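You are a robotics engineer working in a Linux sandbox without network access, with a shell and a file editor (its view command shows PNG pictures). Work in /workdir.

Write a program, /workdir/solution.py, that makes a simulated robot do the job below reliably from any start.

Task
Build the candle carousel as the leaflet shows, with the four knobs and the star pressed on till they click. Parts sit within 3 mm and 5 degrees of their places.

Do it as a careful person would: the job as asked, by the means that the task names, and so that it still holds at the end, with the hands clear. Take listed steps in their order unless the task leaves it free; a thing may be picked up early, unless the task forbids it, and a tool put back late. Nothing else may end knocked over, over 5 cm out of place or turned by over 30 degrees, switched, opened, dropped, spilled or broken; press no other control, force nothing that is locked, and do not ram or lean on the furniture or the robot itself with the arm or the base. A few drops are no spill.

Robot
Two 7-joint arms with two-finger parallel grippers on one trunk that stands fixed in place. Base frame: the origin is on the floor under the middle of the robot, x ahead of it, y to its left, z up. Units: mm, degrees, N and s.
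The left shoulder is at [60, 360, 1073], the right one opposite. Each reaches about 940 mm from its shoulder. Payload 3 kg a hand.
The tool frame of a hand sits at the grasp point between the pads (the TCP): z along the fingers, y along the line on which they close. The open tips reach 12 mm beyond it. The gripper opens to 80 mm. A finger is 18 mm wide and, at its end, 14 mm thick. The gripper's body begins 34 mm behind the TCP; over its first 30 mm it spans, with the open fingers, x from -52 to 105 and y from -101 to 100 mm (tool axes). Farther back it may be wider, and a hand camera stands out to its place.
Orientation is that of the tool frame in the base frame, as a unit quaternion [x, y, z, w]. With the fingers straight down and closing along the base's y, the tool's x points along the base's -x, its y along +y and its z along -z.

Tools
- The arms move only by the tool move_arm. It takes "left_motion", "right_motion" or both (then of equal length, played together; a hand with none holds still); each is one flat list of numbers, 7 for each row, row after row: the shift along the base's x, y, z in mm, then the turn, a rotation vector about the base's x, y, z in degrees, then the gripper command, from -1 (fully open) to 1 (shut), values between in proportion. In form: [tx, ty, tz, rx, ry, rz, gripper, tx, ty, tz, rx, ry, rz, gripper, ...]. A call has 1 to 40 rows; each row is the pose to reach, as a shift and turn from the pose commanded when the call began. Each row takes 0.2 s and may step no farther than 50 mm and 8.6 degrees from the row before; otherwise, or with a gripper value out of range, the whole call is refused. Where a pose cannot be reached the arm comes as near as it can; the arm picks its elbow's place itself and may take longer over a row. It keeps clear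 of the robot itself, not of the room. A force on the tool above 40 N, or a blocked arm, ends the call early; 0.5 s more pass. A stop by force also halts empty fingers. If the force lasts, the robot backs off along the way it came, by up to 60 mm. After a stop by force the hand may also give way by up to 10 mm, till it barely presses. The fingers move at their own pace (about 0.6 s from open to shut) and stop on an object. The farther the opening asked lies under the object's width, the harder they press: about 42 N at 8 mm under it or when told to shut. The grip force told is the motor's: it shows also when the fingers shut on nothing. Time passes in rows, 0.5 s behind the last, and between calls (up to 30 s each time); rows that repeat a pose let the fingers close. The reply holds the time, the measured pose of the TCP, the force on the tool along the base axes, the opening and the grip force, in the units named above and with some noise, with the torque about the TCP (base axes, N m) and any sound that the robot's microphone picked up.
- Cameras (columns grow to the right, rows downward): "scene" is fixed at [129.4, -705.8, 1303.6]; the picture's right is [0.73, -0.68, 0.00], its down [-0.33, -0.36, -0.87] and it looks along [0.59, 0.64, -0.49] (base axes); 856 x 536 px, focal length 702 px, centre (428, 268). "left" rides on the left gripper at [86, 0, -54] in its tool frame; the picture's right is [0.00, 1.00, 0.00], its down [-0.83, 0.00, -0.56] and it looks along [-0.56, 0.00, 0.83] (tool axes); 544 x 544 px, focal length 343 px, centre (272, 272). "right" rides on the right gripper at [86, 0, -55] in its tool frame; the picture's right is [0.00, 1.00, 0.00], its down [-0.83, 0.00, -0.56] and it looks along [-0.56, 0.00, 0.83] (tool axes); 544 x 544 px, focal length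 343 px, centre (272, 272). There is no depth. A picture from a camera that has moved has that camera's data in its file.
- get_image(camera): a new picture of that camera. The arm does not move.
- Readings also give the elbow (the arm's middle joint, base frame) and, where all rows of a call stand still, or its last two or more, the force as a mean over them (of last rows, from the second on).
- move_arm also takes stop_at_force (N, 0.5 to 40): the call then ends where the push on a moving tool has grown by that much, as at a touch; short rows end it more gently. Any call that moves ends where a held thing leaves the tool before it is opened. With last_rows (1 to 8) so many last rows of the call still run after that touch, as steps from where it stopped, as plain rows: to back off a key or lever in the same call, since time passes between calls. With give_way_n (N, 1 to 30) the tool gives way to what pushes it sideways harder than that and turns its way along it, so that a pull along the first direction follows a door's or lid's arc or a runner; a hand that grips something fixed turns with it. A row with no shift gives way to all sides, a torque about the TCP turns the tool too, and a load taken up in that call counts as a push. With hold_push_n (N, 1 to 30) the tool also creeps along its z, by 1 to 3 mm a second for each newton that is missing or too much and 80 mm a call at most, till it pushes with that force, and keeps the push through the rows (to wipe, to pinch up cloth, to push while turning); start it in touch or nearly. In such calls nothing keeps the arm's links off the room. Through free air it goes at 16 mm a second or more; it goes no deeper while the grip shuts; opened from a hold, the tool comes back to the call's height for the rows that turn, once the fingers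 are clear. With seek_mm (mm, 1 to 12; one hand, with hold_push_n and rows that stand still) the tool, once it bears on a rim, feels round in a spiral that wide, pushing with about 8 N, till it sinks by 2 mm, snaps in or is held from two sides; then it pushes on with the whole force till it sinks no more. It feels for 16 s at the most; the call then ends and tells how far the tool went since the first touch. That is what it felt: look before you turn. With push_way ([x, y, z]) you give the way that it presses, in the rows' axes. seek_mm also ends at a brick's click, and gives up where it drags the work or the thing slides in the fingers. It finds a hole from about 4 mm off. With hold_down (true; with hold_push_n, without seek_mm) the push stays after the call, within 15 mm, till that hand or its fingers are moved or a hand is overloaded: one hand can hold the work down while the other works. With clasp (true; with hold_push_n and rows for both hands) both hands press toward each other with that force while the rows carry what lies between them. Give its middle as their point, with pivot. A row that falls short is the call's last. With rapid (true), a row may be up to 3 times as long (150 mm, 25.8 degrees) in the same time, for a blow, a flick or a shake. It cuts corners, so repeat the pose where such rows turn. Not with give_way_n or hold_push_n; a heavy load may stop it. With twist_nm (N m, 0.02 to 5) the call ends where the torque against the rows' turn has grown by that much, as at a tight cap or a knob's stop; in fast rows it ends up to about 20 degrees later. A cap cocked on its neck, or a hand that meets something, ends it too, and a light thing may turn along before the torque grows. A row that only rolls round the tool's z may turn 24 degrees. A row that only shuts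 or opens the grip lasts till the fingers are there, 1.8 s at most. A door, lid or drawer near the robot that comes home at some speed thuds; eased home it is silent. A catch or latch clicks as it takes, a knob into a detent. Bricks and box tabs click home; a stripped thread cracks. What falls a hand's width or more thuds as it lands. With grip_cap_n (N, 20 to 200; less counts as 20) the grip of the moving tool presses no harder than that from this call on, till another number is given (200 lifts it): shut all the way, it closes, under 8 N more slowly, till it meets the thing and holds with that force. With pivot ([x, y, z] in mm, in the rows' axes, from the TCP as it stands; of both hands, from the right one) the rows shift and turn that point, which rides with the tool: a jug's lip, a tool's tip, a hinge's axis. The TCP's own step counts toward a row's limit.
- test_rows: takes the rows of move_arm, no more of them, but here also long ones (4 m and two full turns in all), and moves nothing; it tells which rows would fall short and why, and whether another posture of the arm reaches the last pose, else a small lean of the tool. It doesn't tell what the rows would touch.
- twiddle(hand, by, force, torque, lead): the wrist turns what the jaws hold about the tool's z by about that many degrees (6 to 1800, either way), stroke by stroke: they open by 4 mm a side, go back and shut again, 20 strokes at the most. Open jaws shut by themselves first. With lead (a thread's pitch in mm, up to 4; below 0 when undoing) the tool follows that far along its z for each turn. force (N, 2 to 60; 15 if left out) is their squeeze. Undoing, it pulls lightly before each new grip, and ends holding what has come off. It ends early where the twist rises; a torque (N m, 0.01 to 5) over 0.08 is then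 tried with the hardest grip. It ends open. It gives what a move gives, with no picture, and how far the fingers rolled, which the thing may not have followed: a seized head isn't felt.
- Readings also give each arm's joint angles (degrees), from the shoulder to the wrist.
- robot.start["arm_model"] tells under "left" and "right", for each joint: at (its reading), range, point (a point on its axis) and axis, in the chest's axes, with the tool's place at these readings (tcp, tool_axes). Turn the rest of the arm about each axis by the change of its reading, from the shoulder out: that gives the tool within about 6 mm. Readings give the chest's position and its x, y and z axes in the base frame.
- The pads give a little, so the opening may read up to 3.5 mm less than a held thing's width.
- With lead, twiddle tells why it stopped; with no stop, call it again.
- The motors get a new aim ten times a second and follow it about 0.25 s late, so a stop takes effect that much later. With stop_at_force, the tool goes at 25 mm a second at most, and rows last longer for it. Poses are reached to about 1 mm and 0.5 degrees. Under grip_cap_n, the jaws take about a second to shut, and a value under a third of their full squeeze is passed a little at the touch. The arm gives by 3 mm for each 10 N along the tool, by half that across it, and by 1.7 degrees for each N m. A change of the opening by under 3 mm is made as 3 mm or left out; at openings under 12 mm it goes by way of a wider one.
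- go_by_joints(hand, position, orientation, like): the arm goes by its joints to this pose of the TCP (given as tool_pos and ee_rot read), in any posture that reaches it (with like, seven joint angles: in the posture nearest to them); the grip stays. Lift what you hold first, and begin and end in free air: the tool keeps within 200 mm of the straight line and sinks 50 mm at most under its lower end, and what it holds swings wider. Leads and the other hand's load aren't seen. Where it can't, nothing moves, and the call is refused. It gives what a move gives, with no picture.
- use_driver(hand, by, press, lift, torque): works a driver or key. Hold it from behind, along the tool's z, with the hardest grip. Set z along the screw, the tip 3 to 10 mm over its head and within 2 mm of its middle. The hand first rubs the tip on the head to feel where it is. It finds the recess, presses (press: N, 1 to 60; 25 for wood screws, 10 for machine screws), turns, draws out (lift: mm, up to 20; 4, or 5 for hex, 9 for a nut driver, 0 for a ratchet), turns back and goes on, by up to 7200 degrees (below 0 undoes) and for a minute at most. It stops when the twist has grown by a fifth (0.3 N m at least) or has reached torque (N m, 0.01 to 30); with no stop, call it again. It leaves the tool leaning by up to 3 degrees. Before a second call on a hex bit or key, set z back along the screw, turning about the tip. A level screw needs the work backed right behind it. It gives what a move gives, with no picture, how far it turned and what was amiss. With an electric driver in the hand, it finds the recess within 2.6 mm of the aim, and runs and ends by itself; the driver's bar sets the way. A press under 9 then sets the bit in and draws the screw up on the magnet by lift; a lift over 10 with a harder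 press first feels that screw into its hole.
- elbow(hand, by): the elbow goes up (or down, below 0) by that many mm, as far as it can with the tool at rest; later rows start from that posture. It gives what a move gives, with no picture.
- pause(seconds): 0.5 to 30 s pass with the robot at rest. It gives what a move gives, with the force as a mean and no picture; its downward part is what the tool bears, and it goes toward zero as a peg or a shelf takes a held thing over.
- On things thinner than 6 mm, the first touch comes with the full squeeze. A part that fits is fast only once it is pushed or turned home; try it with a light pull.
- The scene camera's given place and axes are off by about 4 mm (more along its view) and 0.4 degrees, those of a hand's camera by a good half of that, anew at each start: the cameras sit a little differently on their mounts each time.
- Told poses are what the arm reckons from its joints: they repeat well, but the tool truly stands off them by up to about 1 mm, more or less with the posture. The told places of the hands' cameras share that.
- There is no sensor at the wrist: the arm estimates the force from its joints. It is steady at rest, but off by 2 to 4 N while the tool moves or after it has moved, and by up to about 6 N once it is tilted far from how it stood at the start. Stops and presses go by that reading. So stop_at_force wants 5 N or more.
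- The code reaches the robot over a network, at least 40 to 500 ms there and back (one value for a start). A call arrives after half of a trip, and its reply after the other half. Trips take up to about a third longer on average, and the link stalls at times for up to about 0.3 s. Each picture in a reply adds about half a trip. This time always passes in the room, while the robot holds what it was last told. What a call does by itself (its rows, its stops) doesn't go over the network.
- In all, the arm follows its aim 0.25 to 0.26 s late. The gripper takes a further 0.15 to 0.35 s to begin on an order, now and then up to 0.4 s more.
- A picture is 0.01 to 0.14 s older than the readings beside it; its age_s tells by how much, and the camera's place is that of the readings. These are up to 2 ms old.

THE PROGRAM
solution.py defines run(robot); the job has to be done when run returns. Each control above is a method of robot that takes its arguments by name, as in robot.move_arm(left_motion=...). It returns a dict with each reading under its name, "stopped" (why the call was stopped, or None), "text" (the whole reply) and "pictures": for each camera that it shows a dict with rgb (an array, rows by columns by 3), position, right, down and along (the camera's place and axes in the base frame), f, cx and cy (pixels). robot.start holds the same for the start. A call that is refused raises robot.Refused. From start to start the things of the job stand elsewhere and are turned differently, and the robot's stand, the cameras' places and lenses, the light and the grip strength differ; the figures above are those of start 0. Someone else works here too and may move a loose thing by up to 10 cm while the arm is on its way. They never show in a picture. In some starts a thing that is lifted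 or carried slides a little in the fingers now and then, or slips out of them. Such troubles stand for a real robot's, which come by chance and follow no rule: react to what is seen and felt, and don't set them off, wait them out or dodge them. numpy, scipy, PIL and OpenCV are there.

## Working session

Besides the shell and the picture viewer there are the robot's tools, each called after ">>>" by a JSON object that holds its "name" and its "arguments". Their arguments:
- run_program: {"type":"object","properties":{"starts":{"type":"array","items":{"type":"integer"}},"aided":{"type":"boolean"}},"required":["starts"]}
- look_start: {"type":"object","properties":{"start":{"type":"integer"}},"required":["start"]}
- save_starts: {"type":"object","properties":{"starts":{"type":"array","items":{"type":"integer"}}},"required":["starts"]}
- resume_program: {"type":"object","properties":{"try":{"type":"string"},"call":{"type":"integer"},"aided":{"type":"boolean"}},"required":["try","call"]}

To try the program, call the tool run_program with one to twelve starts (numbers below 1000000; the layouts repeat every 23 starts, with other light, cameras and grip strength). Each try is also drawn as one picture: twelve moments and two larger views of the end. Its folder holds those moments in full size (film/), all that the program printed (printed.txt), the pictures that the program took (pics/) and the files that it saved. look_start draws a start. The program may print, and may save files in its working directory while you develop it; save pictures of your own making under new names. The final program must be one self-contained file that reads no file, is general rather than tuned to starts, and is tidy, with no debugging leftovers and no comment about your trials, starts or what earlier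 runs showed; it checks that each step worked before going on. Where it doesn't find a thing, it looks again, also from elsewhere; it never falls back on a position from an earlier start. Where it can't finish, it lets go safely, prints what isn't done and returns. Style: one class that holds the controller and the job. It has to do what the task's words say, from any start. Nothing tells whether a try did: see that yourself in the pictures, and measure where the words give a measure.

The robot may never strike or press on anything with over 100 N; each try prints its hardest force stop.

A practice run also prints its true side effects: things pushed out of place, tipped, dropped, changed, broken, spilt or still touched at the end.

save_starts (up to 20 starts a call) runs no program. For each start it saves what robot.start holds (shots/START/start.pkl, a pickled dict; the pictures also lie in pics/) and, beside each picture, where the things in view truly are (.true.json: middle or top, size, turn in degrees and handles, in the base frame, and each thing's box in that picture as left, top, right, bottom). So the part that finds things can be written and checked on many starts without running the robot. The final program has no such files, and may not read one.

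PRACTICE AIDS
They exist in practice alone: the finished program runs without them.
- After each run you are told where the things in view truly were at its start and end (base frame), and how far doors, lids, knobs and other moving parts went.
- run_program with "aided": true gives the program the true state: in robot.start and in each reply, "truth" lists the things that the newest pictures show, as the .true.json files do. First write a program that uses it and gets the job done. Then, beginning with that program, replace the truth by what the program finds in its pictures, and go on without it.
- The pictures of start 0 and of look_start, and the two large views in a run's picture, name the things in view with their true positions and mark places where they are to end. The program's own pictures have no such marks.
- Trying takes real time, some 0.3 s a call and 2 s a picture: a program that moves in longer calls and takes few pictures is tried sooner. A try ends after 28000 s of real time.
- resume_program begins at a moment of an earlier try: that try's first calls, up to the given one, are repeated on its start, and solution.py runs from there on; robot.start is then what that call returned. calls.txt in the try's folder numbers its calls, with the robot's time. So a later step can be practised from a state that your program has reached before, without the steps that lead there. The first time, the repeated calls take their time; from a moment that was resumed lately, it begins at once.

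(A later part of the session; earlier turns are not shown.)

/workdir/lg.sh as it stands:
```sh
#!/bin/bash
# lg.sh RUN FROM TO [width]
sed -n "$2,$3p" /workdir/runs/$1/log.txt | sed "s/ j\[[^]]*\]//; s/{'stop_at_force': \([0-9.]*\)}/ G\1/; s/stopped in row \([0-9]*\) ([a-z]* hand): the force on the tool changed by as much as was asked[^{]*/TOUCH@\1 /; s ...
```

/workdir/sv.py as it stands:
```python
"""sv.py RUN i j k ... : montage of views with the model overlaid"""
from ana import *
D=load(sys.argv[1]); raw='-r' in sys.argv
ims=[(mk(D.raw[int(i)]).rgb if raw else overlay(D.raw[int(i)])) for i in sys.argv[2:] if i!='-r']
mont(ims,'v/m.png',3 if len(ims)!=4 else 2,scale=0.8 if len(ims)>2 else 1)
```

View /workdir/runs/011_start2/film.png

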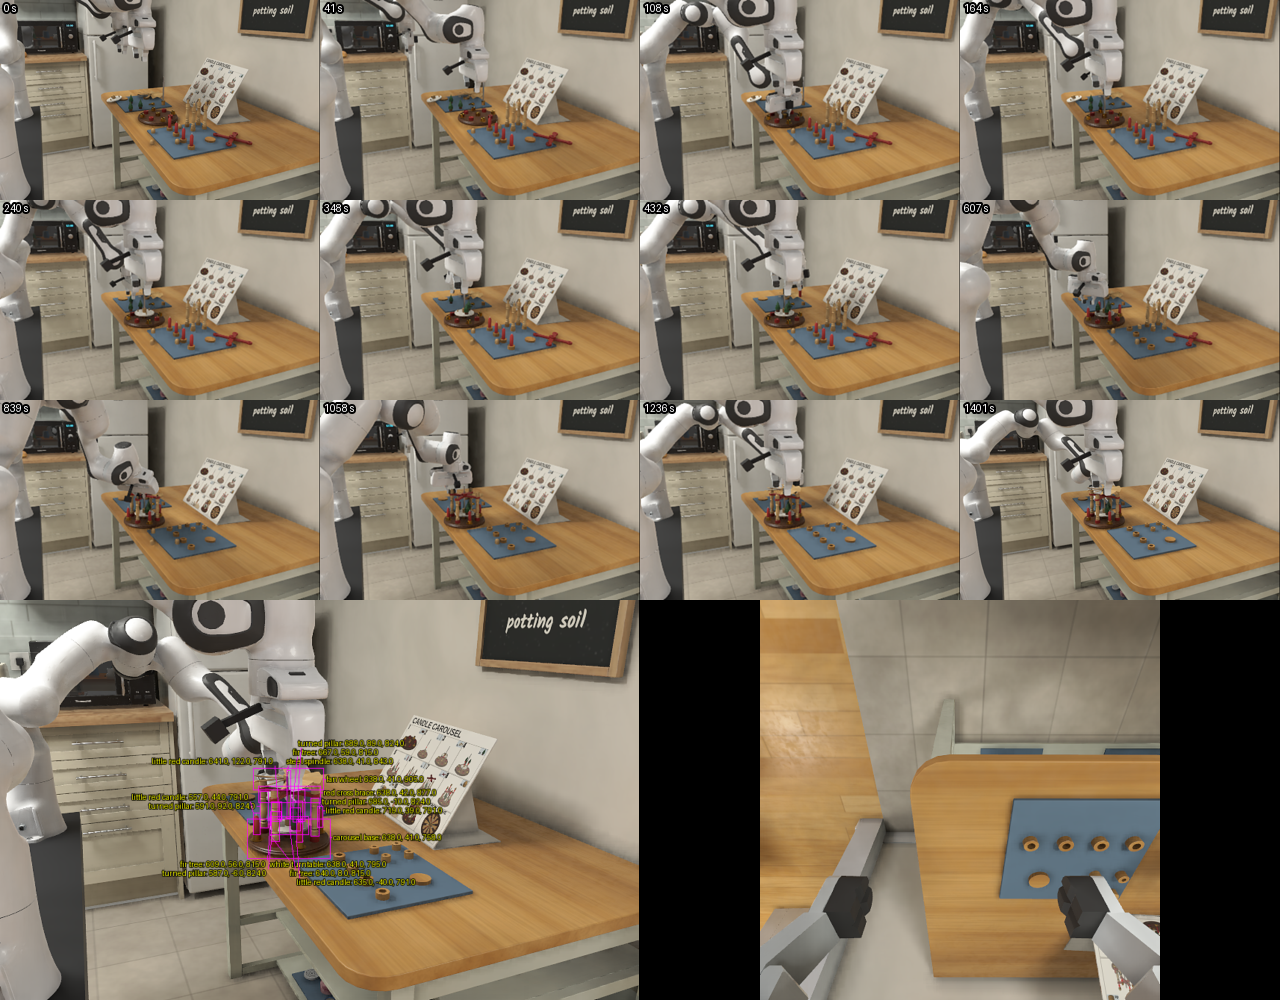

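```bash
cd /workdir && sed -i 's/| grep -v "fit share"//' lg.sh && sed -i "s/s\/ doubt/s\/stopped in row [0-9]* ([a-z]* hand): \/\/; s\/ doubt/" lg.sh && ./lg.sh 011_start2 773 845 210; echo ...; ./lg.sh 011_start2 1044 1122 210
```

```text
STATE call 318
> advance knob  [1528]
 < plan_for move[0.1 arm0 seat1 open35 pick(619.0 -119.3 765.2 | t168.4 az69 yaw79.8) put(688.9 90.1 891.2 | t170.0 az148 yaw147.9)]
 < plan_for move[0.1 arm1 seat1 open35 pick(751.7 -117.4 765.3 | t169.6 az42 yaw-155.9) put(688.9 90.1 891.2 | t170.1 az73 yaw-107.1)]
 < plan_for move[0.4 arm1 seat1 open35 pick(669.4 -256.4 764.9 | t169.1 az17 yaw-165.1) put(688.9 90.1 891.2 | t170.1 az73 yaw-107.1)]
 < plan_for move[0.1 arm1 seat1 open35 pick(578.6 -210.0 755.8 | t169.4 az-4 yaw-179.9) put(688.9 90.1 891.2 | t170.1 az73 yaw-107.1)]
 > inspect knob(751.3 -116.7 750.0 | t3.1 az-64 yaw39.6)  [1532]
  #319 851s r n18 d(145.5 -129.0 -105.9) -> [751.3, -116.9, 825.7] F[0.7, -1.1, 0.1] w79.4  
    view 92 (751.2 -117.1 825.5 | t179.8 az-29 yaw179.5)
  #321 855s r n16 d(0.3 -0.2 -0.2) -> [752.2, -116.7, 825.6] F[1.1, -0.3, -1.1] w79.4  
    view 93 (752.2 -116.6 825.0 | t179.7 az152 yaw-104.9)
   = knob(752.2 -117.7 747.8 | t0.8 az150 yaw160.4)
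 < plan_for move[0.1 arm1 seat1 open35 pick(752.0 -117.6 763.0 | t169.2 az-6 yaw175.5) put(688.9 90.1 891.2 | t170.1 az73 yaw-107.1)]
 > pick knob(752.2 -117.7 747.8 | t0.8 az150 yaw160.4) [1546]
  #323 862s r n18 d(-0.2 -0.9 -7.9) -> [752.0, -118.0, 817.8] F[0.0, -0.7, -0.4] w34.7  
    view 94 (751.9 -118.2 817.4 | t169.7 az-8 yaw175.4)
  #325 866s r n18 d(-0.1 0.3 -54.7) G7.0 -> [752.2, -117.8, 763.1] F[0.1, -1.9, -0.2] w34.7  
  #326 868s r n3 d(0.0 0.0 0.0) -> [752.1, -117.8, 763.1] F[0.2, -1.9, -0.3] w17.7  
     fit pick 0.67/178 (752.1 -117.8 747.9 | t0.8 az153 yaw160.4) d[-0.  -0.1  0.1]
  #327 870s r n6 d(0.0 0.0 22.0) -> [751.8, -117.9, 784.7] F[0.6, -1.7, -2.8] w17.7  
 > seat_part right [1561]
  > insert right [1561]
  #328 874s r n19 d(-62.9 208.0 147.2) -> [689.1, 90.4, 932.3] F[-0.1, -0.6, -0.8] w17.7  
  #329 875s r n1 d(-0.2 -0.3 -2.1) G7.0 -> [688.9, 90.6, 930.2] F[0.4, -1.1, 0.3] w17.7  
    view 95 (688.7 90.4 930.2 | t170.0 az72 yaw-106.7)
     fit measure_held 0.78/157 (688.8 90.4 915.7 | t1.5 az-121 yaw73.3) d[0.  0.  5.7]
   < measure_held True
     fit measure_seat 0.54/890 (636.9 40.7 739.5 | t0.1 az58 yaw-91.9) d[-0.2 -1.1  0.5]
     fit measure_seat 0.62/1705 (637.7 41.5 868.1 | t0.5 az-30 yaw-136.6) d[ 0.7  0.6 -0.3]
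   < measure_seat (689.4 89.8 875.9 | t0.5 az-30 yaw-91.9)
  #331 878s r n5 d(0.7 -0.5 -21.8) G7.0 -> [689.3, 89.7, 908.2] F[-0.6, -0.4, -0.5] w17.7  
  #332 882s r n19 d(0.3 0.4 -21.8) G7.0 -> [690.4, 90.3, 893.9] F[-0.3, -0.5, 1.9] w17.7 TOUCH@17 
   > push right 12  [1590]
  #333 899s r n2 d(0.0 0.0 0.0){'hold_push_n': 12, 'push_way': [0, 0, -1], 'seek_mm': 4} -> [689.6, 90.5, 893.2] F[1.4, -1.5, 6.7] w17.7  {'the right tool went since the first touch': [-1.1, -0.1, -0.4]}
   < push False
   > push right 20  [1683]
   SOUND heard: snap
  #334 901s r n8 d(0.0 0.0 0.0){'hold_push_n': 20, 'push_way': [0, 0, -1]} -> [690.5, 91.3, 891.3] F[-0.5, -2.1, 19.6] w18.0  {'heard': 'snap'}
   < push False
   > push right 29  [1696]
  #335 903s r n8 d(0.0 0.0 0.0){'hold_push_n': 29, 'push_way': [0, 0, -1]} -> [691.7, 92.0, 890.9] F[-2.0, -1.8, 29.5] w18.0  
   < push False
  < insert False
  #336 906s r n3 d(0.0 0.0 0.0) -> [691.8, 91.8, 891.1] F[0.2, -0.8, 0.0] w35.0  
  < let_go (691.6 91.8 876.4 | t0.9 az-103 yaw73.2)
  #337 907s r n5 d(0.0 0.0 45.0) -> [688.3, 90.5, 915.7] F[-0.5, -1.7, 0.0] w35.0  
    view 96 (688.4 90.7 915.3 | t171.0 az76 yaw-107.0)
  > check_seat knob(688.6 89.2 876.4 | t0.1 az58 yaw73.2) .  [1722]
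   > stands_at knob(688.6 89.2 876.4 | t0.1 az58 yaw73.2) .  [1722]
     fit stands_at 0.67/216 (689.4 89.3 877.7 | t0.7 az66 yaw73.2) d[0.8 0.  1.3]
   < stands_at 1.3327271407081298
   > press_on_top knob(688.6 89.2 876.4 | t0.1 az58 yaw73.2) 1.3327271407081298  [1722]
  #339 914s r n27 d(-238.3 -540.5 134.3) -> [449.9, -450.1, 1049.5] F[-0.7, -1.0, -0.7] w35.0  
  #340 919s l n20 d(238.0 -360.5 -125.0) -> [688.8, 88.6, 925.5] F[0.3, -0.9, -1.8] w0.0  
  #341 922s l n17 d(-0.2 0.6 -20.9) G7.0 -> [689.3, 89.5, 910.8] F[-0.2, 1.1, 0.0] w0.0 TOUCH@15 
    > push left 20  [1739]
  #342 925s l n8 d(0.0 0.0 0.0){'hold_push_n': 20, 'push_way': [0, 0, -1]} -> [690.6, 88.2, 910.2] F[-0.8, 0.4, 19.8] w0.0  
    < push False
    > push left 29  [1750]
  #343 927s l n8 d(0.0 0.0 0.0){'hold_push_n': 29, 'push_way': [0, 0, -1]} -> [691.4, 87.8, 910.2] F[-1.5, 2.4, 30.0] w0.0  
    < push False
  #344 928s l n4 d(0.0 0.0 25.0) -> [688.1, 89.7, 916.7] F[-1.5, 0.1, -0.3] w0.0  
  < check_seat True
STATE call 344
...
STATE call 423
> advance fan  [2298]
 > inspect fan(816.5 429.2 750.8 | t0.8 az58 yaw19.0)  [2298]
  #424 1153s l n20 d(215.9 410.7 -79.0) -> [803.2, 403.5, 837.7] F[-1.6, 0.6, -0.6] w80.0  
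  #425 1154s l n4 d(13.4 25.9 -10.9) -> [816.4, 430.2, 826.7] F[-1.8, 0.8, -1.3] w80.0  
    view 112 (816.4 429.8 826.9 | t179.7 az81 yaw-149.7)
  #427 1158s l n16 d(0.2 -0.8 0.1) -> [816.7, 428.9, 826.9] F[-1.2, 1.2, -1.2] w80.0  
    view 113 (816.4 428.6 827.3 | t179.7 az163 yaw134.9)
   = fan(817.6 429.1 748.2 | t1.1 az57 yaw18.9)
 < plan_for move[0.1 arm0 seat0 open39 pick(817.9 429.5 776.7 | t178.9 az-123 yaw162.9) put(638.1 42.2 920.3 | t179.9 az-118 yaw102.8)]
 > pick fan(817.6 429.1 748.2 | t1.1 az57 yaw18.9) [2309]
  #429 1162s l n9 d(1.2 0.6 -30.2) -> [818.2, 429.8, 796.7] F[-2.0, 1.8, -0.8] w38.8  
    view 114 (818.1 429.6 797.1 | t178.9 az-112 yaw162.6)
  #431 1165s l n11 d(-1.9 0.4 -17.9) G7.0 -> [816.1, 429.6, 778.5] F[-1.0, -0.1, -1.5] w38.8  
  #432 1167s l n3 d(0.0 0.0 0.0) -> [816.0, 429.6, 778.5] F[-1.1, -0.1, -1.6] w22.3  
     fit pick 0.62/5206 (816.0 429.7 750.3 | t1.1 az55 yaw19.0) d[-1.6  0.7  2.1]
  #433 1169s l n6 d(0.0 0.0 22.0) -> [815.9, 429.8, 800.9] F[-1.2, 1.1, -1.9] w22.3  
 > seat_part left [2320]
  > insert left [2320]
  #434 1174s l n23 d(-177.8 -387.6 183.4) -> [638.8, 42.4, 983.9] F[-2.2, 0.3, -0.1] w22.3  
  #435 1175s l n1 d(-0.7 -0.2 -1.6) G7.0 -> [637.6, 42.5, 982.9] F[-1.9, 1.2, 0.0] w22.3  
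    view 115 (637.5 42.7 983.1 | t179.9 az-42 yaw102.8)
     fit measure_held 0.62/5082 (637.7 42.5 954.4 | t0.4 az135 yaw-77.4) d[ 1.5 -5.9 -0.8]
   < measure_held True
     fit measure_seat 0.53/1500 (637.7 43.0 739.5 | t0.1 az55 yaw-91.7) d[-0.3  1.1 -0.3]
     fit measure_seat 0.00/0 (637.7 43.0 759.5 | t0.1 az55 yaw-31.6) d[0. 0. 0.]
   < measure_seat (637.8 43.2 891.5 | t0.1 az55 yaw-91.7)
  #437 1177s l n5 d(0.2 0.7 -21.8) G7.0 -> [638.2, 43.1, 961.0] F[-1.3, 1.1, -1.5] w22.3  
  #438 1185s l n37 d(-0.4 0.1 -44.9) G7.0 -> [638.0, 43.1, 924.3] F[-0.2, -0.6, -1.7] w22.3 TOUCH@34 
   > push left 12  [2359]
  #439 1202s l n2 d(0.0 0.0 0.0){'hold_push_n': 12, 'push_way': [0, 0, -1], 'seek_mm': 4} -> [637.7, 43.8, 923.4] F[-2.8, 0.6, 6.4] w22.3  {'the left tool went since the first touch': [-0.2, 0.6, -0.8]}
   < push False
  < insert False
  #440 1204s l n3 d(0.0 0.0 0.0) -> [637.6, 43.8, 923.5] F[-3.4, 1.1, -1.0] w39.1  
  < let_go (637.7 43.8 894.7 | t0.2 az17 yaw-77.1)
  #441 1205s l n5 d(0.0 0.0 45.0) -> [636.3, 44.8, 964.0] F[-2.3, 0.8, -0.8] w39.1  
    view 116 (636.4 44.4 964.3 | t179.3 az157 yaw102.6)
  > check_seat fan(637.8 43.2 891.5 | t0.1 az55 yaw-77.1) .  [2447]
   > stands_at fan(637.8 43.2 891.5 | t0.1 az55 yaw-77.1) .  [2447]
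     fit stands_at 0.58/4785 (637.3 43.6 896.0 | t1.2 az136 yaw-75.4) d[-0.5  0.4  4.6]
   < stands_at 4.554608411448612
  #443 1211s l n21 d(-186.3 405.2 86.0) -> [450.2, 449.7, 1049.3] F[-0.8, 1.5, -1.6] w39.1  
  #444 1217s r n23 d(188.1 492.9 -82.5) -> [637.6, 43.7, 967.5] F[0.5, -1.3, 0.1] w80.0  
    view 117 (637.4 43.3 967.4 | t179.7 az128 yaw-165.0)
  #446 1221s r n16 d(0.2 -0.5 -0.0) -> [637.7, 42.7, 967.5] F[-0.4, -0.8, -0.3] w80.0  
    view 118 (638.0 42.8 967.5 | t179.6 az0 yaw-90.2)
   > stands_at fan(637.8 43.2 891.5 | t0.1 az55 yaw-75.4) .  [2460]
     fit stands_at 0.50/9754 (637.7 41.7 893.7 | t0.9 az160 yaw-75.4) d[-0.2 -1.5 -5.7]
   < stands_at 2.267961505810831
  < check_seat True
STATE call 447
> advance star  [2460]
 > inspect star(769.2 241.9 759.0 | t100.5 az122 yaw-145.9)  [2460]
  #448 1227s r n23 d(-187.7 -492.7 82.5) -> [450.0, -449.3, 1050.0] F[1.5, 0.7, -1.9] w80.0  
  #449 1232s l n20 d(306.2 -187.5 -229.6) -> [756.2, 261.8, 819.9] F[-2.8, 0.3, -1.9] w79.7  
    view 119 (756.4 261.4 820.4 | t179.8 az112 yaw-165.0)
  #451 1236s l n16 d(0.3 0.1 -0.3) -> [756.3, 262.0, 820.0] F[-0.7, 1.1, -0.5] w79.7  
    view 120 (756.2 261.5 820.4 | t179.8 az137 yaw120.0)
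   = star(769.6 241.7 758.0 | t99.1 az123 yaw-146.2)
 < plan_for move[8.0 arm0 seatNone open34 pick(761.3 254.6 766.1 | t146.0 az-57 yaw122.5) put(621.6 -175.5 764.2 | t122.8 az24 yaw21.5)]
 > pick star(769.6 241.7 758.0 | t99.1 az123 yaw-146.2) [2475]
  #453 1241s l n10 d(5.0 -7.4 -33.9) -> [762.1, 254.5, 785.8] F[-0.5, -0.2, -1.5] w34.4  
    view 121 (762.0 254.5 786.0 | t146.2 az-57 yaw122.2)
  #455 1244s l n11 d(-0.8 0.1 -19.7) G7.0 -> [761.1, 254.8, 766.7] F[-0.7, -0.1, -0.9] w34.4  
  #456 1246s l n3 d(0.0 0.0 0.0) -> [761.9, 253.9, 768.7] F[-0.6, -1.3, 2.4] w14.6  
!! pick: RuntimeError('the fingers missed the star')
     fit pick 0.27/565 (768.0 244.0 758.2 | t100.1 az122 yaw-146.2) d[-1.6  2.3  0.2]
!! advance: RuntimeError('the fingers missed the star')
> free_hands   [2484]
  #457 1248s l n3 d(0.0 0.0 0.0) -> [761.8, 254.1, 768.7] F[-1.2, 0.8, -2.9] w26.7  
  #458 1249s l n4 d(0.0 0.0 30.0) -> [760.9, 254.6, 796.1] F[-0.5, -0.5, -2.3] w26.7  
```

```bash
cd /workdir && sed -n 328,345p runs/011_start2/calls.txt | cut -c1-400; python sv.py 011_start2 119 120 121 >/dev/null; ./lg.sh 011_start2 1150 1240 170 | grep -v "stock [^s]\|#4[6-9][0-9]\|#5[01]"
```

```text
328 874.1 s move_arm
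329 875.0 s move_arm
330 875.1 s get_image
331 877.5 s move_arm
332 881.5 s move_arm
333 898.8 s move_arm
334 901.0 s move_arm
335 903.2 s move_arm
336 905.6 s move_arm
337 907.2 s move_arm
338 907.3 s get_image
339 913.8 s move_arm
340 918.9 s move_arm
341 922.5 s move_arm
342 924.6 s move_arm
343 926.9 s move_arm
344 928.2 s move_arm
345 935.4 s move_arm
   stock star(764.4 248.8 758.9 | t100.3 az123 yaw-145.5) seat None
STATE call 484
> advance star  [2538]
 > inspect star(764.4 248.8 758.9 | t100.3 az123 yaw-145.5)  [2538]
    view 134 (751.4 268.6 819.8 | t179.9 az-97 yaw-165.0)
    view 135 (751.2 268.7 819.7 | t179.6 az81 yaw120.1)
   = star(764.6 248.5 757.6 | t99.2 az123 yaw-145.3)
 < plan_for move[8.1 arm0 seatNone open34 pick(756.2 261.3 765.7 | t146.0 az-57 yaw123.2) put(619.3 291.3 766.1 | t130.6 az131 yaw126.0)]
 > pick star(764.6 248.5 757.6 | t99.2 az123 yaw-145.3) [2558]
    view 136 (756.0 261.2 785.9 | t145.9 az-57 yaw123.2)
!! pick: RuntimeError('the fingers missed the star')
     fit pick 0.26/564 (762.7 250.8 758.0 | t100.1 az123 yaw-145.3) d[-1.9  2.3  0.4]
!! advance: RuntimeError('the fingers missed the star')
> free_hands   [2568]
  #520 1370s r n11 d(150.0 0.4 -0.7) -> [719.9, -29.7, 989.7] F[-0.3, -0.9, -0.6] w80.0  
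   stock spindle(637.7 41.9 761.1 | t0.1 az40 yaw-32.1) seat 0
   stock star(759.6 255.9 759.3 | t100.9 az124 yaw-144.5) seat None
STATE call 521
> advance star  [2623]
 > inspect star(759.6 255.9 759.3 | t100.9 az124 yaw-144.5)  [2623]
  #522 1383s r n22 d(-269.9 -420.3 60.3) -> [450.1, -449.8, 1050.3] F[1.0, -1.8, -2.2] w80.0  
  #523 1388s l n19 d(296.3 -174.0 -229.8) -> [745.8, 275.9, 819.7] F[-1.2, 1.3, -1.0] w80.0  
    view 149 (745.6 275.7 819.8 | t179.8 az-37 yaw-165.0)
  #525 1392s l n16 d(0.6 -0.4 0.1) -> [747.2, 275.7, 820.1] F[-1.2, -0.2, -2.1] w80.0  
    view 150 (746.7 275.7 820.3 | t179.7 az47 yaw120.2)
   = star(759.6 255.9 757.7 | t99.4 az124 yaw-144.6)
 < plan_for move[8.1 arm0 seatNone open34 pick(751.0 268.6 765.8 | t146.0 az-56 yaw123.9) put(621.7 293.6 766.1 | t130.4 az146 yaw140.7)]
 > pick star(759.6 255.9 757.7 | t99.4 az124 yaw-144.6) [2643]
  #527 1397s l n11 d(3.8 -7.1 -34.3) -> [750.9, 268.3, 786.3] F[-1.0, 0.3, -3.7] w34.4  
    view 151 (750.4 268.1 786.4 | t146.1 az-57 yaw123.7)
  #529 1400s l n12 d(-2.0 3.0 -20.3) G7.0 -> [749.1, 270.6, 765.4] F[-1.4, 0.5, -2.4] w34.4  
  #530 1401s l n3 d(0.0 0.0 0.0) -> [750.3, 270.6, 768.6] F[1.8, -0.7, 3.1] w14.6  
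!! pick: RuntimeError('the fingers missed the star')
     fit pick 0.29/566 (757.4 258.4 758.2 | t100.3 az124 yaw-144.7) d[-2.1  2.6  0.5]
!! advance: RuntimeError('the fingers missed the star')
> free_hands   [2652]
Traceback (most recent call last):
  File "/workdir/harness.py", line 101, in run
```

View /workdir/v/m.png

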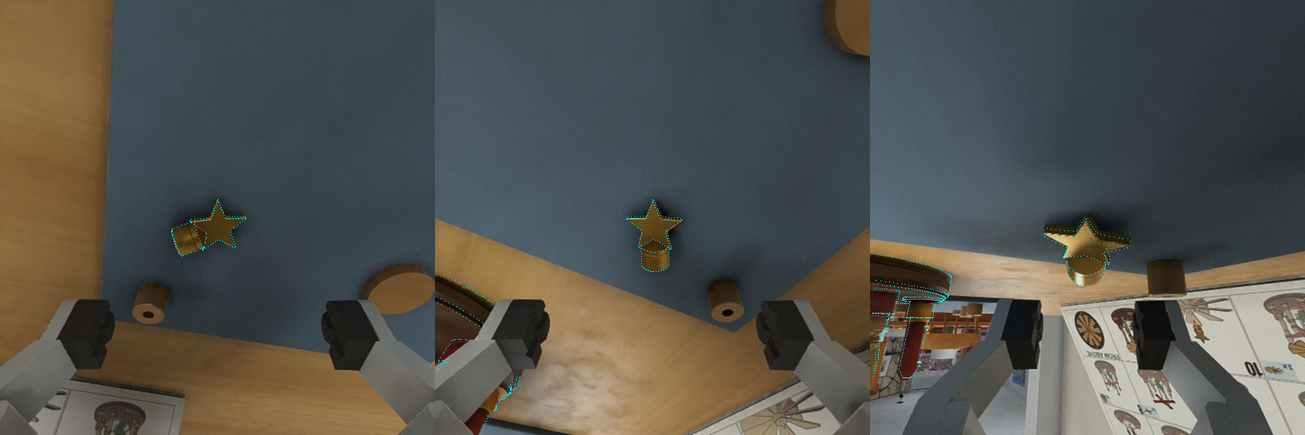

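```bash
cd /workdir && ./lg.sh 011_start8 456 514 190; echo ...; ./lg.sh 011_start8 515 640 190 | grep -v "^  #2[3-8][0-9]" | cut -c1-160; ./lg.sh 011_start8 670 750 150 | grep "stock pillar\|inspect\| = \|view"
```

```text
STATE call 208
> advance candle  [980]
 < plan_for move[0.0 arm1 seat0 open30 pick(702.8 -241.9 797.5 | t179.6 az32 yaw-165.0) put(638.7 -22.1 808.4 | t179.9 az-167 yaw-135.8)]
 < plan_for move[0.0 arm1 seat0 open30 pick(710.2 -176.1 796.6 | t179.4 az25 yaw-165.0) put(638.7 -22.1 808.4 | t179.9 az-167 yaw-135.8)]
  #209 625s l n1 d(0.0 0.0 0.0){'hand': 'left', 'by': 300} -> [449.7, 450.3, 1050.4] F[-0.6, -1.3, 0.4] w29.8  {'left hand out of reach, approached as far as the arm can': 'row 1'}
 > inspect candle(703.1 -241.8 750.5 | t0.4 az-148 yaw-0.0)  [985]
  #210 630s r n22 d(61.0 -385.0 -7.0) -> [703.0, -242.0, 846.1] F[1.5, 0.5, -0.3] w80.0  
    view 58 (703.4 -242.0 846.2 | t179.8 az146 yaw-179.8)
  #212 634s r n16 d(-0.1 0.1 -0.6) -> [703.3, -241.7, 844.9] F[1.1, 1.0, 0.4] w80.0  
    view 59 (703.2 -241.7 845.1 | t179.7 az24 yaw-105.3)
   = candle(704.1 -242.5 748.1 | t0.1 az32 yaw-0.0)
 < plan_for move[0.0 arm1 seat0 open30 pick(704.1 -242.4 795.1 | t179.9 az-148 yaw-165.0) put(638.7 -22.1 808.4 | t179.9 az-167 yaw-135.8)]
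 > pick candle(704.1 -242.5 748.1 | t0.1 az32 yaw-0.0) [998]
  #214 640s r n14 d(0.8 -0.7 -9.2) -> [704.3, -242.6, 835.6] F[0.9, 1.3, 0.7] w30.2  
    view 60 (704.6 -242.7 835.8 | t179.5 az-163 yaw-164.9)
  #216 645s r n16 d(-0.0 0.2 -40.5) G7.0 -> [704.0, -242.4, 795.4] F[1.1, 1.3, 0.4] w30.2  
  #217 647s r n3 d(0.0 0.0 0.0) -> [703.9, -242.5, 795.3] F[1.0, 1.2, 0.0] w14.1  
     fit pick 0.84/206 (704.3 -242.5 748.1 | t0.1 az122 yaw0.0) d[ 0.3 -0.1 -0. ]
  #218 649s r n6 d(0.0 0.0 22.0) -> [704.0, -242.4, 817.1] F[0.9, 2.1, 0.1] w14.1  
 > seat_part right [1016]
  > insert right [1016]
  #219 653s r n15 d(-65.3 220.3 34.8) -> [638.7, -22.0, 852.7] F[0.4, 1.1, 0.2] w14.1  
  #220 654s r n1 d(-0.0 -0.1 -2.3) G7.0 -> [638.7, -22.2, 850.0] F[1.8, 0.9, 0.1] w14.1  
    view 61 (638.6 -22.1 849.9 | t179.8 az-114 yaw-135.9)
     fit measure_held 0.74/335 (637.9 -22.5 803.2 | t0.3 az-24 yaw44.2) d[-7.7 -7.1  4.4]
   < measure_held True
     fit measure_seat 0.49/2621 (639.3 61.5 740.5 | t0.1 az22 yaw-90.5) d[-0.4  1.6  0.2]
   < measure_seat (638.7 -20.5 761.6 | t0.1 az22 yaw-90.5)
  #222 657s r n5 d(0.1 1.8 -20.4) G7.0 -> [639.5, -20.4, 829.5] F[1.3, 1.4, -0.5] w14.1  
  #223 661s r n21 d(-0.7 -0.0 -24.9) G7.0 -> [638.7, -20.3, 817.0] F[1.0, 1.4, -0.8] w14.1 TOUCH@13 
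   > push right 12  [1042]
  #224 675s r n2 d(0.0 0.0 0.0){'hold_push_n': 12, 'push_way': [0, 0, -1], 'seek_mm': 4} -> [631.4, -20.0, 806.6] F[-1.3, -6.8, 10.5] w13.8  {'the right tool went since the first touch': [-7
   < push False
  < insert False
  #225 678s r n3 d(0.0 0.0 0.0) -> [631.4, -20.0, 806.6] F[-0.4, 0.6, 1.9] w29.8  
  < let_go (631.5 -20.5 759.6 | t0.6 az105 yaw44.2)
  #226 680s r n5 d(0.0 0.0 45.0) -> [628.9, -16.9, 846.2] F[0.5, 0.6, -0.8] w29.8  
    view 62 (629.1 -16.9 846.1 | t179.4 az-27 yaw-135.9)
  > check_seat candle(638.7 -20.5 761.6 | t0.1 az22 yaw44.2) .  [1108]
   > stands_at candle(638.7 -20.5 761.6 | t0.1 az22 yaw44.2) .  [1108]
     fit stands_at 0.47/304 (630.8 -21.9 773.6 | t1.8 az84 yaw44.1) d[-7.9 -1.4  0. ]
  #228 683s r n9 d(-1.9 -10.4 9.0) -> [627.1, -27.8, 855.4] F[0.8, 1.3, -0.1] w80.0  
    view 63 (627.2 -27.8 855.6 | t168.2 az30 yaw-149.8)
  #230 687s r n15 d(11.6 7.3 1.2) -> [638.7, -20.4, 856.6] F[-0.3, 0.4, 0.3] w80.0  
    view 64 (639.0 -20.4 856.5 | t179.7 az71 yaw-90.2)
   > stands_at candle(638.7 -20.5 761.6 | t0.1 az22 yaw44.2) .  [1116]
     fit stands_at 0.62/498 (631.7 -21.7 760.0 | t2.0 az99 yaw44.1) d[-7.  -1.1 -5.6]
  < check_seat False
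!! seat_part: RuntimeError('the candle is not in its seat')
!! advance: RuntimeError('the candle is not in its seat')
> free_hands   [1116]
...
> take_stock   [1116]
 > check_seat candle(630.6 -22.2 760.0 | t0.0 az-8 yaw-90.7)  [1180]
  > stands_at candle(630.6 -22.2 760.0 | t0.0 az-8 yaw-90.7) .  [1194]
     fit stands_at 0.69/430 (631.7 -21.4 760.2 | t1.7 az103 yaw-90.7) d[ 1.1  0.8 -7.8]
  < stands_at 0.14062303488276484
 < check_seat True
   stock base(631.8 59.8 739.3 | t0.0 az41 yaw-90.7) seat 0
   stock spindle(631.8 59.8 759.3 | t0.0 az41 yaw-75.2) seat 0
   stock turntable(630.7 60.8 781.5 | t0.2 az22 yaw170.7) seat 0
   stock tree(642.4 29.9 787.5 | t0.2 az22 yaw110.6) seat 1
   stock tree(651.6 86.3 787.4 | t0.2 az22 yaw-131.7) seat 2
   stock tree(598.2 66.1 787.6 | t0.2 az22 yaw-10.2) seat 0
   stock candle(713.8 58.8 760.2 | t0.0 az41 yaw-120.8) seat 1
   stock candle(632.8 141.8 760.2 | t0.0 az41 yaw44.1) seat 2
   stock candle(630.8 -22.2 760.3 | t0.0 az41 yaw-90.7) seat 0
   stock fan(836.4 446.1 748.4 | t1.0 az2 yaw1.8) seat None
   stock brace(810.7 -283.1 756.8 | t0.5 az37 yaw39.4) seat None
   stock pillar(866.9 -170.4 750.9 | t0.0 az-106 yaw0.0) seat None
   stock pillar(871.8 -115.5 751.4 | t0.1 az-83 yaw-0.0) seat None
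   stock candle(710.8 -176.1 749.4 | t0.4 az-157 yaw-0.0) seat None
   stock star(671.2 266.9 756.8 | t99.8 az77 yaw168.3) seat None
   stock knob(640.9 -171.9 748.9 | t0.6 az146 yaw0.0) seat None
   stock knob(666.2 -77.1 748.6 | t3.1 az83 yaw120.8) seat None
   stock knob(756.0 -108.9 749.5 | t3.9 az49 yaw120.6) seat None
   stock knob(820.6 510.5 750.2 | t51.1 az138 yaw-127.2) seat None
STATE call 287
> advance candle  [1399]
 > inspect candle(710.8 -176.1 749.4 | t0.4 az-157 yaw-0.0)  [1399]
    view 91 (711.2 -176.4 844.3 | t180.0 az-119 yaw-179.8)
  #290 882s r n15 d(-0.3 0.2 0.4) -> [710.5, -176.0, 845.2] F[0.2, 0.6, 0.0] w80.0  
    view 92 (710.7 -175.8 845.0 | t179.8 az-101 yaw-105.1)
   = candle(710.6 -176.9 748.2 | t0.0 az-149 yaw0.0)
 < plan_for move[0.0 arm1 seat3 open30 pick(710.6 -176.9 795.2 | t180.0 az31 yaw-165.0) put(549.9 60.8 807.3 | t180.0 az-139 yaw-135.7)]
 > pick candle(710.6 -176.9 748.2 | t0.0 az-149 yaw0.0) [1432]
  #292 887s r n14 d(0.1 -0.9 -30.0) -> [709.9, -177.1, 814.8] F[0.1, 1.5, 1.0] w29.8  
    view 93 (710.2 -176.7 815.2 | t179.8 az48 yaw-164.9)
  #294 891s r n11 d(1.1 0.7 -19.5) G7.0 -> [711.2, -176.3, 795.5] F[-0.6, 0.7, 1.6] w29.8  
  #295 892s r n3 d(0.0 0.0 0.0) -> [711.3, -176.3, 795.6] F[-0.4, 0.7, 1.4] w14.1  
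     fit pick 0.89/253 (711.1 -176.5 748.3 | t0.2 az129 yaw0.0) d[0.5 0.3 0.1]
  #296 894s r n6 d(0.0 0.0 22.0) -> [711.4, -176.4, 817.5] F[-0.4, 0.2, 1.1] w14.1  
 > seat_part right [1445]
  > insert right [1445]
  #297 899s r n17 d(-161.5 237.2 33.3) -> [550.0, 61.5, 850.2] F[-0.7, 2.3, 0.5] w14.1  
  #298 900s r n1 d(-0.1 -0.7 -0.9) G7.0 -> [549.6, 60.3, 849.6] F[-0.5, 1.4, 1.3] w14.1  
    view 94 (550.0 60.6 849.7 | t179.7 az140 yaw-135.5)
     fit measure_held 0.71/337 (549.0 60.0 802.4 | t0.4 az-27 yaw44.6) d[-7.8 -7.6 -1.3]
   < measure_held True
     fit measure_seat 0.53/2508 (633.4 59.4 740.1 | t0.1 az18 yaw-90.6) d[ 1.6 -0.5  0.9]
   < measure_seat (551.4 60.2 761.2 | t0.1 az18 yaw-90.6)
  #300 903s r n5 d(2.5 0.6 -20.1) G7.0 -> [551.9, 61.1, 829.6] F[-0.1, 1.1, 0.4] w14.1  
  #301 907s r n21 d(0.2 -0.2 -25.1) G7.0 -> [552.3, 61.1, 815.2] F[0.5, 0.9, -0.1] w14.1 TOUCH@15 
   > push right 12  [1464]
  #302 910s r n2 d(0.0 0.0 0.0){'hold_push_n': 12, 'push_way': [0, 0, -1], 'seek_mm': 4} -> [552.3, 61.0, 808.4] F[0.4, 1.1, 1.8] w14.1 it sank and bears again,
   < push False
  < insert False
  #303 912s r n3 d(0.0 0.0 0.0) -> [552.3, 61.0, 808.4] F[0.3, 1.3, 1.0] w30.1  
  < let_go (551.6 60.2 761.1 | t0.2 az100 yaw44.1)
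  #304 914s r n5 d(0.0 0.0 45.0) -> [552.4, 60.7, 853.1] F[0.4, 0.6, 0.2] w30.1  
    view 95 (552.2 61.0 853.5 | t179.7 az-65 yaw-136.0)
  > check_seat candle(551.4 60.2 761.2 | t0.1 az18 yaw44.1) .  [1480]
   > stands_at candle(551.4 60.2 761.2 | t0.1 az18 yaw44.1) .  [1480]
     fit stands_at 0.84/219 (549.6 58.5 765.6 | t1.2 az-143 yaw44.1) d[-1.8 -1.7 -3.6]
   < stands_at 3.3179693666854746
  #306 918s r n11 d(-1.0 -0.5 3.1) -> [551.5, 60.9, 856.4] F[0.4, 0.7, -0.5] w79.7  
    view 96 (551.4 60.9 856.7 | t179.9 az3 yaw180.0)
  #308 923s r n15 d(-6.8 -12.4 -1.6) -> [544.6, 48.2, 855.0] F[0.6, 0.8, -0.3] w79.7  
    view 97 (544.9 47.9 855.0 | t168.2 az60 yaw-119.9)
   > stands_at candle(551.4 60.2 761.2 | t0.1 az18 yaw44.1) .  [1490]
     fit stands_at 0.75/412 (552.0 60.1 760.2 | t0.4 az58 yaw44.1) d[ 0.5 -0.1 -9. ]
   < stands_at -1.0592604905671124
  < check_seat True
STATE call 309
> advance pillar  [1490]
 < plan_for move[0.6 arm1 seat1 open34 pick(866.9 -170.4 858.4 | t162.0 az15 yaw-165.0) put(684.0 108.9 867.6 | t162.0 az75 yaw-105.6)]
 < plan_for move[2.3 arm1 seat1 open34 pick(871.8 -115.6 858.9 | t162.0 az15 yaw-165.0) put(684.0 108.9 867.6 | t162.0 az75 yaw-105.6)]
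 > inspect pillar(866.9 -170.4 750.9 | t0.0 az-106 yaw0.0)  [1491]
  #310 930s r n18 d(296.8 -225.4 19.3) -> [841.2, -177.0, 874.6] F[-1.3, -0.3, -0.3] w79.7  
    view 98 (841.2 -176.8 874.5 | t155.8 az15 yaw-164.8)
  #312 934s r n14 d(12.5 -16.3 -0.3) -> [853.8, -193.6, 873.7] F[-2.0, -0.5, 1.6] w79.7  
    view 99 (853.9 -193.6 873.9 | t156.4 az60 yaw-120.1)
!! inspect: RuntimeError('the pillar is not where it was')
!! advance: RuntimeError('the pillar is not where it was')
> free_hands   [1508]
> take_stock   [1508]
  #314 940s r n22 d(-403.8 -256.4 176.3) -> [450.0, -450.0, 1049.9] F[0.7, 0.9, 1.3] w79.7  
   stock pillar(831.5 -114.8 751.1 | t0.1 az120 yaw-0.0) seat None
   stock pillar(891.5 -124.3 752.0 | t0.9 az167 yaw0.0) seat None
   stock pillar(882.6 -177.9 750.8 | t0.2 az147 yaw0.0) seat None
 > inspect pillar(831.5 -114.8 751.1 | t0.1 az120 yaw-0.0)  [1773]
    view 124 (818.6 -110.9 879.1 | t168.2 az-15 yaw164.8)
    view 125 (808.2 -128.0 875.0 | t156.1 az29 yaw-149.8)
   = pillar(837.4 -116.2 750.7 | t0.5 az-170 yaw-0.0)
    view 126 (836.8 -116.1 906.4 | t161.5 az45 yaw-135.1)
    view 127 (682.0 109.5 909.0 | t162.3 az75 yaw-105.3)
    view 128 (680.6 101.5 913.0 | t161.9 az73 yaw-105.5)
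 > inspect pillar(882.6 -177.9 750.8 | t0.2 az147 yaw0.0)  [1869]
    view 129 (857.1 -184.8 874.5 | t155.7 az15 yaw-165.1)
    view 130 (869.3 -200.6 874.9 | t156.4 az60 yaw-120.1)
!! inspect: RuntimeError('the pillar is not where it was')
```

```bash
cd /workdir && grep "stock knob\|stock star" runs/011_start5/log.txt; ./lg.sh 011_start5 764 783 170;  echo ...; ./lg.sh 011_start5 1028 1082 190; ./lg.sh 011_start5 1123 1135 170; grep -h "SOUND\|push .* [0-9]* " runs/011_start5/log.txt | tail -32 | tr -s ' ' | tr '\n' ';'
```

```text
   stock star(732.2 197.6 758.2 | t98.4 az146 yaw-122.9) seat None
   stock knob(662.9 -348.2 749.0 | t5.2 az98 yaw160.9) seat None
   stock knob(628.1 -85.5 748.1 | t3.6 az-76 yaw39.9) seat None
   stock knob(679.4 -84.5 748.1 | t1.1 az-88 yaw0.0) seat None
   stock knob(560.7 -216.2 761.6 | t177.1 az42 yaw-0.0) seat None
   stock star(732.0 197.7 758.4 | t98.7 az146 yaw-122.3) seat None
   stock knob(663.4 -348.2 749.0 | t2.1 az125 yaw0.0) seat None
   stock knob(679.4 -84.9 748.3 | t1.6 az-99 yaw-0.0) seat None
   stock knob(628.1 -86.2 748.0 | t3.3 az-67 yaw40.0) seat None
   stock knob(560.9 -216.4 761.2 | t178.4 az57 yaw-0.0) seat None
   stock knob(690.5 113.4 875.7 | t0.1 az12 yaw75.3) seat 1
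   stock knob(691.7 13.4 875.7 | t0.1 az12 yaw61.2) seat 0
   stock knob(590.5 112.2 875.9 | t0.1 az12 yaw45.5) seat 2
   stock star(732.5 197.7 758.4 | t99.7 az146 yaw-122.6) seat None
   stock knob(588.6 425.2 752.6 | t109.6 az179 yaw-98.5) seat None
> advance knob  [1359]
 < plan_for move[0.1 arm1 seat1 open35 pick(662.7 -346.8 764.2 | t172.9 az26 yaw-123.7) put(691.1 113.3 889.7 | t170.0 az76 yaw-104.4)]
 < plan_for move[0.5 arm0 seat1 open35 pick(628.3 -86.5 763.3 | t166.5 az90 yaw84.7) put(691.1 113.3 889.7 | t170.0 az151 yaw150.6)]
 < plan_for move[0.5 arm1 seat1 open35 pick(679.4 -84.8 763.3 | t168.9 az90 yaw-90.0) put(691.1 113.3 889.7 | t170.0 az76 yaw-104.4)]
 < plan_for move[10.3 arm1 seatNone open35 pick(554.0 -212.5 763.2 | t142.2 az-26 yaw147.9) put(546.9 298.5 757.2 | t126.9 az-0 yaw-0.0)]
 > inspect knob(662.9 -348.2 749.0 | t5.2 az98 yaw160.9)  [1366]
  #315 861s r n19 d(50.4 -380.1 -102.0) -> [663.0, -347.0, 825.3] F[1.6, 1.5, 1.6] w79.6  
    view 93 (663.1 -347.4 824.8 | t179.9 az-39 yaw-120.1)
  #317 865s r n16 d(-0.3 -0.2 -0.9) -> [663.0, -347.4, 824.0] F[2.1, 0.3, 0.9] w79.6  
    view 94 (662.9 -347.5 824.0 | t179.9 az-95 yaw164.9)
   = knob(663.4 -347.9 746.8 | t1.1 az127 yaw160.4)
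 < plan_for nomove
!! advance: RuntimeError('there is no way to take the knob')
> free_hands   [1384]
...
STATE call 422
> advance knob  [2042]
 > inspect knob(560.9 -216.4 761.2 | t178.4 az57 yaw-0.0)  [2042]
  #423 1202s l n18 d(-140.0 338.8 131.6) -> [450.1, 450.2, 1050.4] F[0.8, 0.2, -2.3] w0.0  
  #424 1207s r n17 d(110.7 233.6 -234.1) -> [560.5, -216.1, 816.0] F[1.4, 1.5, -1.2] w80.0  
    view 122 (560.5 -216.5 816.1 | t179.8 az-104 yaw179.7)
  #426 1212s r n16 d(0.6 -0.1 -0.2) -> [561.8, -216.2, 815.6] F[3.3, 0.2, -1.2] w80.0  
    view 123 (561.7 -216.5 815.3 | t179.8 az-129 yaw-104.9)
   = knob(561.0 -215.9 759.6 | t178.7 az-96 yaw-0.0)
 < plan_for move[10.0 arm1 seatNone open35 pick(557.4 -222.2 761.7 | t145.9 az59 yaw-119.6) put(620.3 -173.8 764.9 | t125.3 az-30 yaw-30.0)]
 > pick knob(561.0 -215.9 759.6 | t178.7 az-96 yaw-0.0) [2060]
  #428 1221s r n12 d(-4.4 -6.0 -33.9) -> [557.8, -222.4, 781.8] F[1.1, -0.6, -1.1] w34.8  
    view 124 (557.4 -222.7 781.4 | t145.9 az59 yaw-119.5)
  #430 1224s r n11 d(-0.6 0.3 -19.7) G7.0 -> [557.1, -221.9, 762.1] F[4.6, 0.9, -0.8] w34.8  
  #431 1226s r n3 d(0.0 0.0 0.0) -> [557.1, -221.9, 762.1] F[4.8, 1.0, -0.7] w18.0  
     fit pick 0.42/342 (560.8 -215.8 760.1 | t178.6 az-98 yaw-0.0) d[-0.2  0.1  0.4]
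  #432 1228s r n6 d(0.0 0.0 22.0) -> [556.9, -221.9, 783.7] F[3.3, -0.8, -2.4] w18.0  
 > set_down right (622.0 -174.8 757.5 | t90.0 az-30 yaw60.0)  [2075]
  #433 1233s r n19 d(51.3 38.9 9.5) -> [608.2, -182.8, 793.7] F[0.7, 1.7, -0.6] w18.0  
  #434 1235s r n7 d(12.1 9.0 -5.6) -> [620.2, -174.2, 788.0] F[1.5, 3.2, 0.0] w18.0  
    view 125 (620.0 -174.3 787.7 | t125.3 az-30 yaw-29.7)
     fit measure_held 0.77/249 (621.2 -175.1 783.6 | t92.2 az-30 yaw60.3) d[ 0.9 -0.6  3.4]
  < measure_held True
  #436 1239s r n13 d(0.4 0.3 -27.4) G6.0 -> [620.4, -173.5, 765.6] F[2.8, 2.9, 0.5] w18.0 TOUCH@12 
  #437 1241s r n3 d(0.0 0.0 0.0) -> [620.5, -173.5, 765.7] F[2.9, 2.9, 0.5] w34.8  
  < let_go (621.7 -174.3 761.5 | t90.1 az-30 yaw60.3)
  #438 1243s r n5 d(0.0 0.0 40.0) -> [620.0, -174.4, 805.3] F[1.5, 3.4, 0.6] w34.8  
STATE call 438
> advance knob  [2099]
  #439 1246s r n1 d(0.0 0.0 0.0){'hand': 'right', 'by': 300} -> [620.3, -174.0, 805.6] F[1.1, 2.1, 0.9] w34.8  {'right hand out of reach, approached as far as the arm can': 'row 1'}
 > inspect knob(621.7 -174.3 761.5 | t90.1 az-30 yaw60.3)  [2102]
  #440 1252s r n19 d(6.4 -3.3 13.4) -> [626.9, -176.7, 819.3] F[0.1, 2.0, 0.0] w80.0  
  #441 1255s r n14 d(3.9 -2.7 7.2) -> [630.7, -179.5, 826.0] F[1.3, 0.2, 0.1] w80.0  
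    view 126 (630.8 -179.9 826.2 | t179.5 az-32 yaw-179.8)
  #443 1260s r n16 d(0.1 0.1 0.5) -> [630.9, -180.2, 826.5] F[1.5, -0.7, 1.2] w80.0  
    view 127 (630.8 -180.4 826.5 | t179.8 az-26 yaw-105.4)
   = knob(621.1 -175.1 755.8 | t87.5 az-31 yaw59.1)
 < plan_for move[3.1 arm1 seat3 open35 pick(637.4 -185.0 766.7 | t135.0 az148 yaw149.9) put(583.3 6.0 895.0 | t137.6 az31 yaw-149.4)]
 > pick knob(621.1 -175.1 755.8 | t87.5 az-31 yaw59.1) [2117]
  #445 1267s r n20 d(5.5 -4.1 -32.2) -> [636.4, -183.8, 794.7] F[2.4, 1.2, -2.5] w34.8  
  #446 1269s r n6 d(1.0 -1.2 -7.7) -> [637.4, -185.7, 786.7] F[3.5, 1.1, -2.7] w34.8  
    view 128 (637.4 -186.4 786.7 | t135.5 az148 yaw150.1)
  #448 1273s r n11 d(-0.1 0.9 -19.7) G7.0 -> [637.0, -184.5, 767.1] F[1.6, -1.1, -1.3] w34.8  
  #449 1275s r n3 d(0.0 0.0 0.0) -> [637.7, -184.7, 768.8] F[3.3, -1.4, 2.3] w16.0  
     fit pick 0.51/231 (621.0 -174.9 756.1 | t87.5 az-31 yaw59.3) d[-0.1  0.2  0.3]
  #450 1276s r n6 d(0.0 0.0 22.0) -> [637.1, -184.2, 776.1] F[3.0, -0.4, 0.1] w0.0 the held thing left the tool; the commanded pose is now the measured one 
!! advance: RuntimeError('the knob slipped out of the hand')
> free_hands   [2133]
   SOUND heard: thud
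STATE call 480
> advance knob  [2230]
 > inspect knob(588.6 425.2 752.6 | t109.6 az179 yaw-98.5)  [2230]
  #481 1357s r n22 d(-269.5 -419.9 59.8) -> [450.0, -450.1, 1049.9] F[-1.2, 2.2, -0.4] w80.0  
  #482 1361s l n15 d(129.0 -24.7 -236.1) -> [578.7, 425.5, 813.4] F[1.3, -0.4, -0.8] w79.6  
    view 141 (579.0 425.0 813.5 | t179.7 az-87 yaw-150.2)
  #484 1366s l n16 d(0.1 -0.1 0.7) -> [578.9, 425.3, 814.7] F[1.5, -0.5, -2.5] w79.6  
    view 142 (579.3 425.6 815.0 | t179.7 az105 yaw135.0)
!! inspect: RuntimeError('the knob is not where it was')
!! advance: RuntimeError('the knob is not where it was')
> free_hands   [2267]
Traceback (most recent call last):
```

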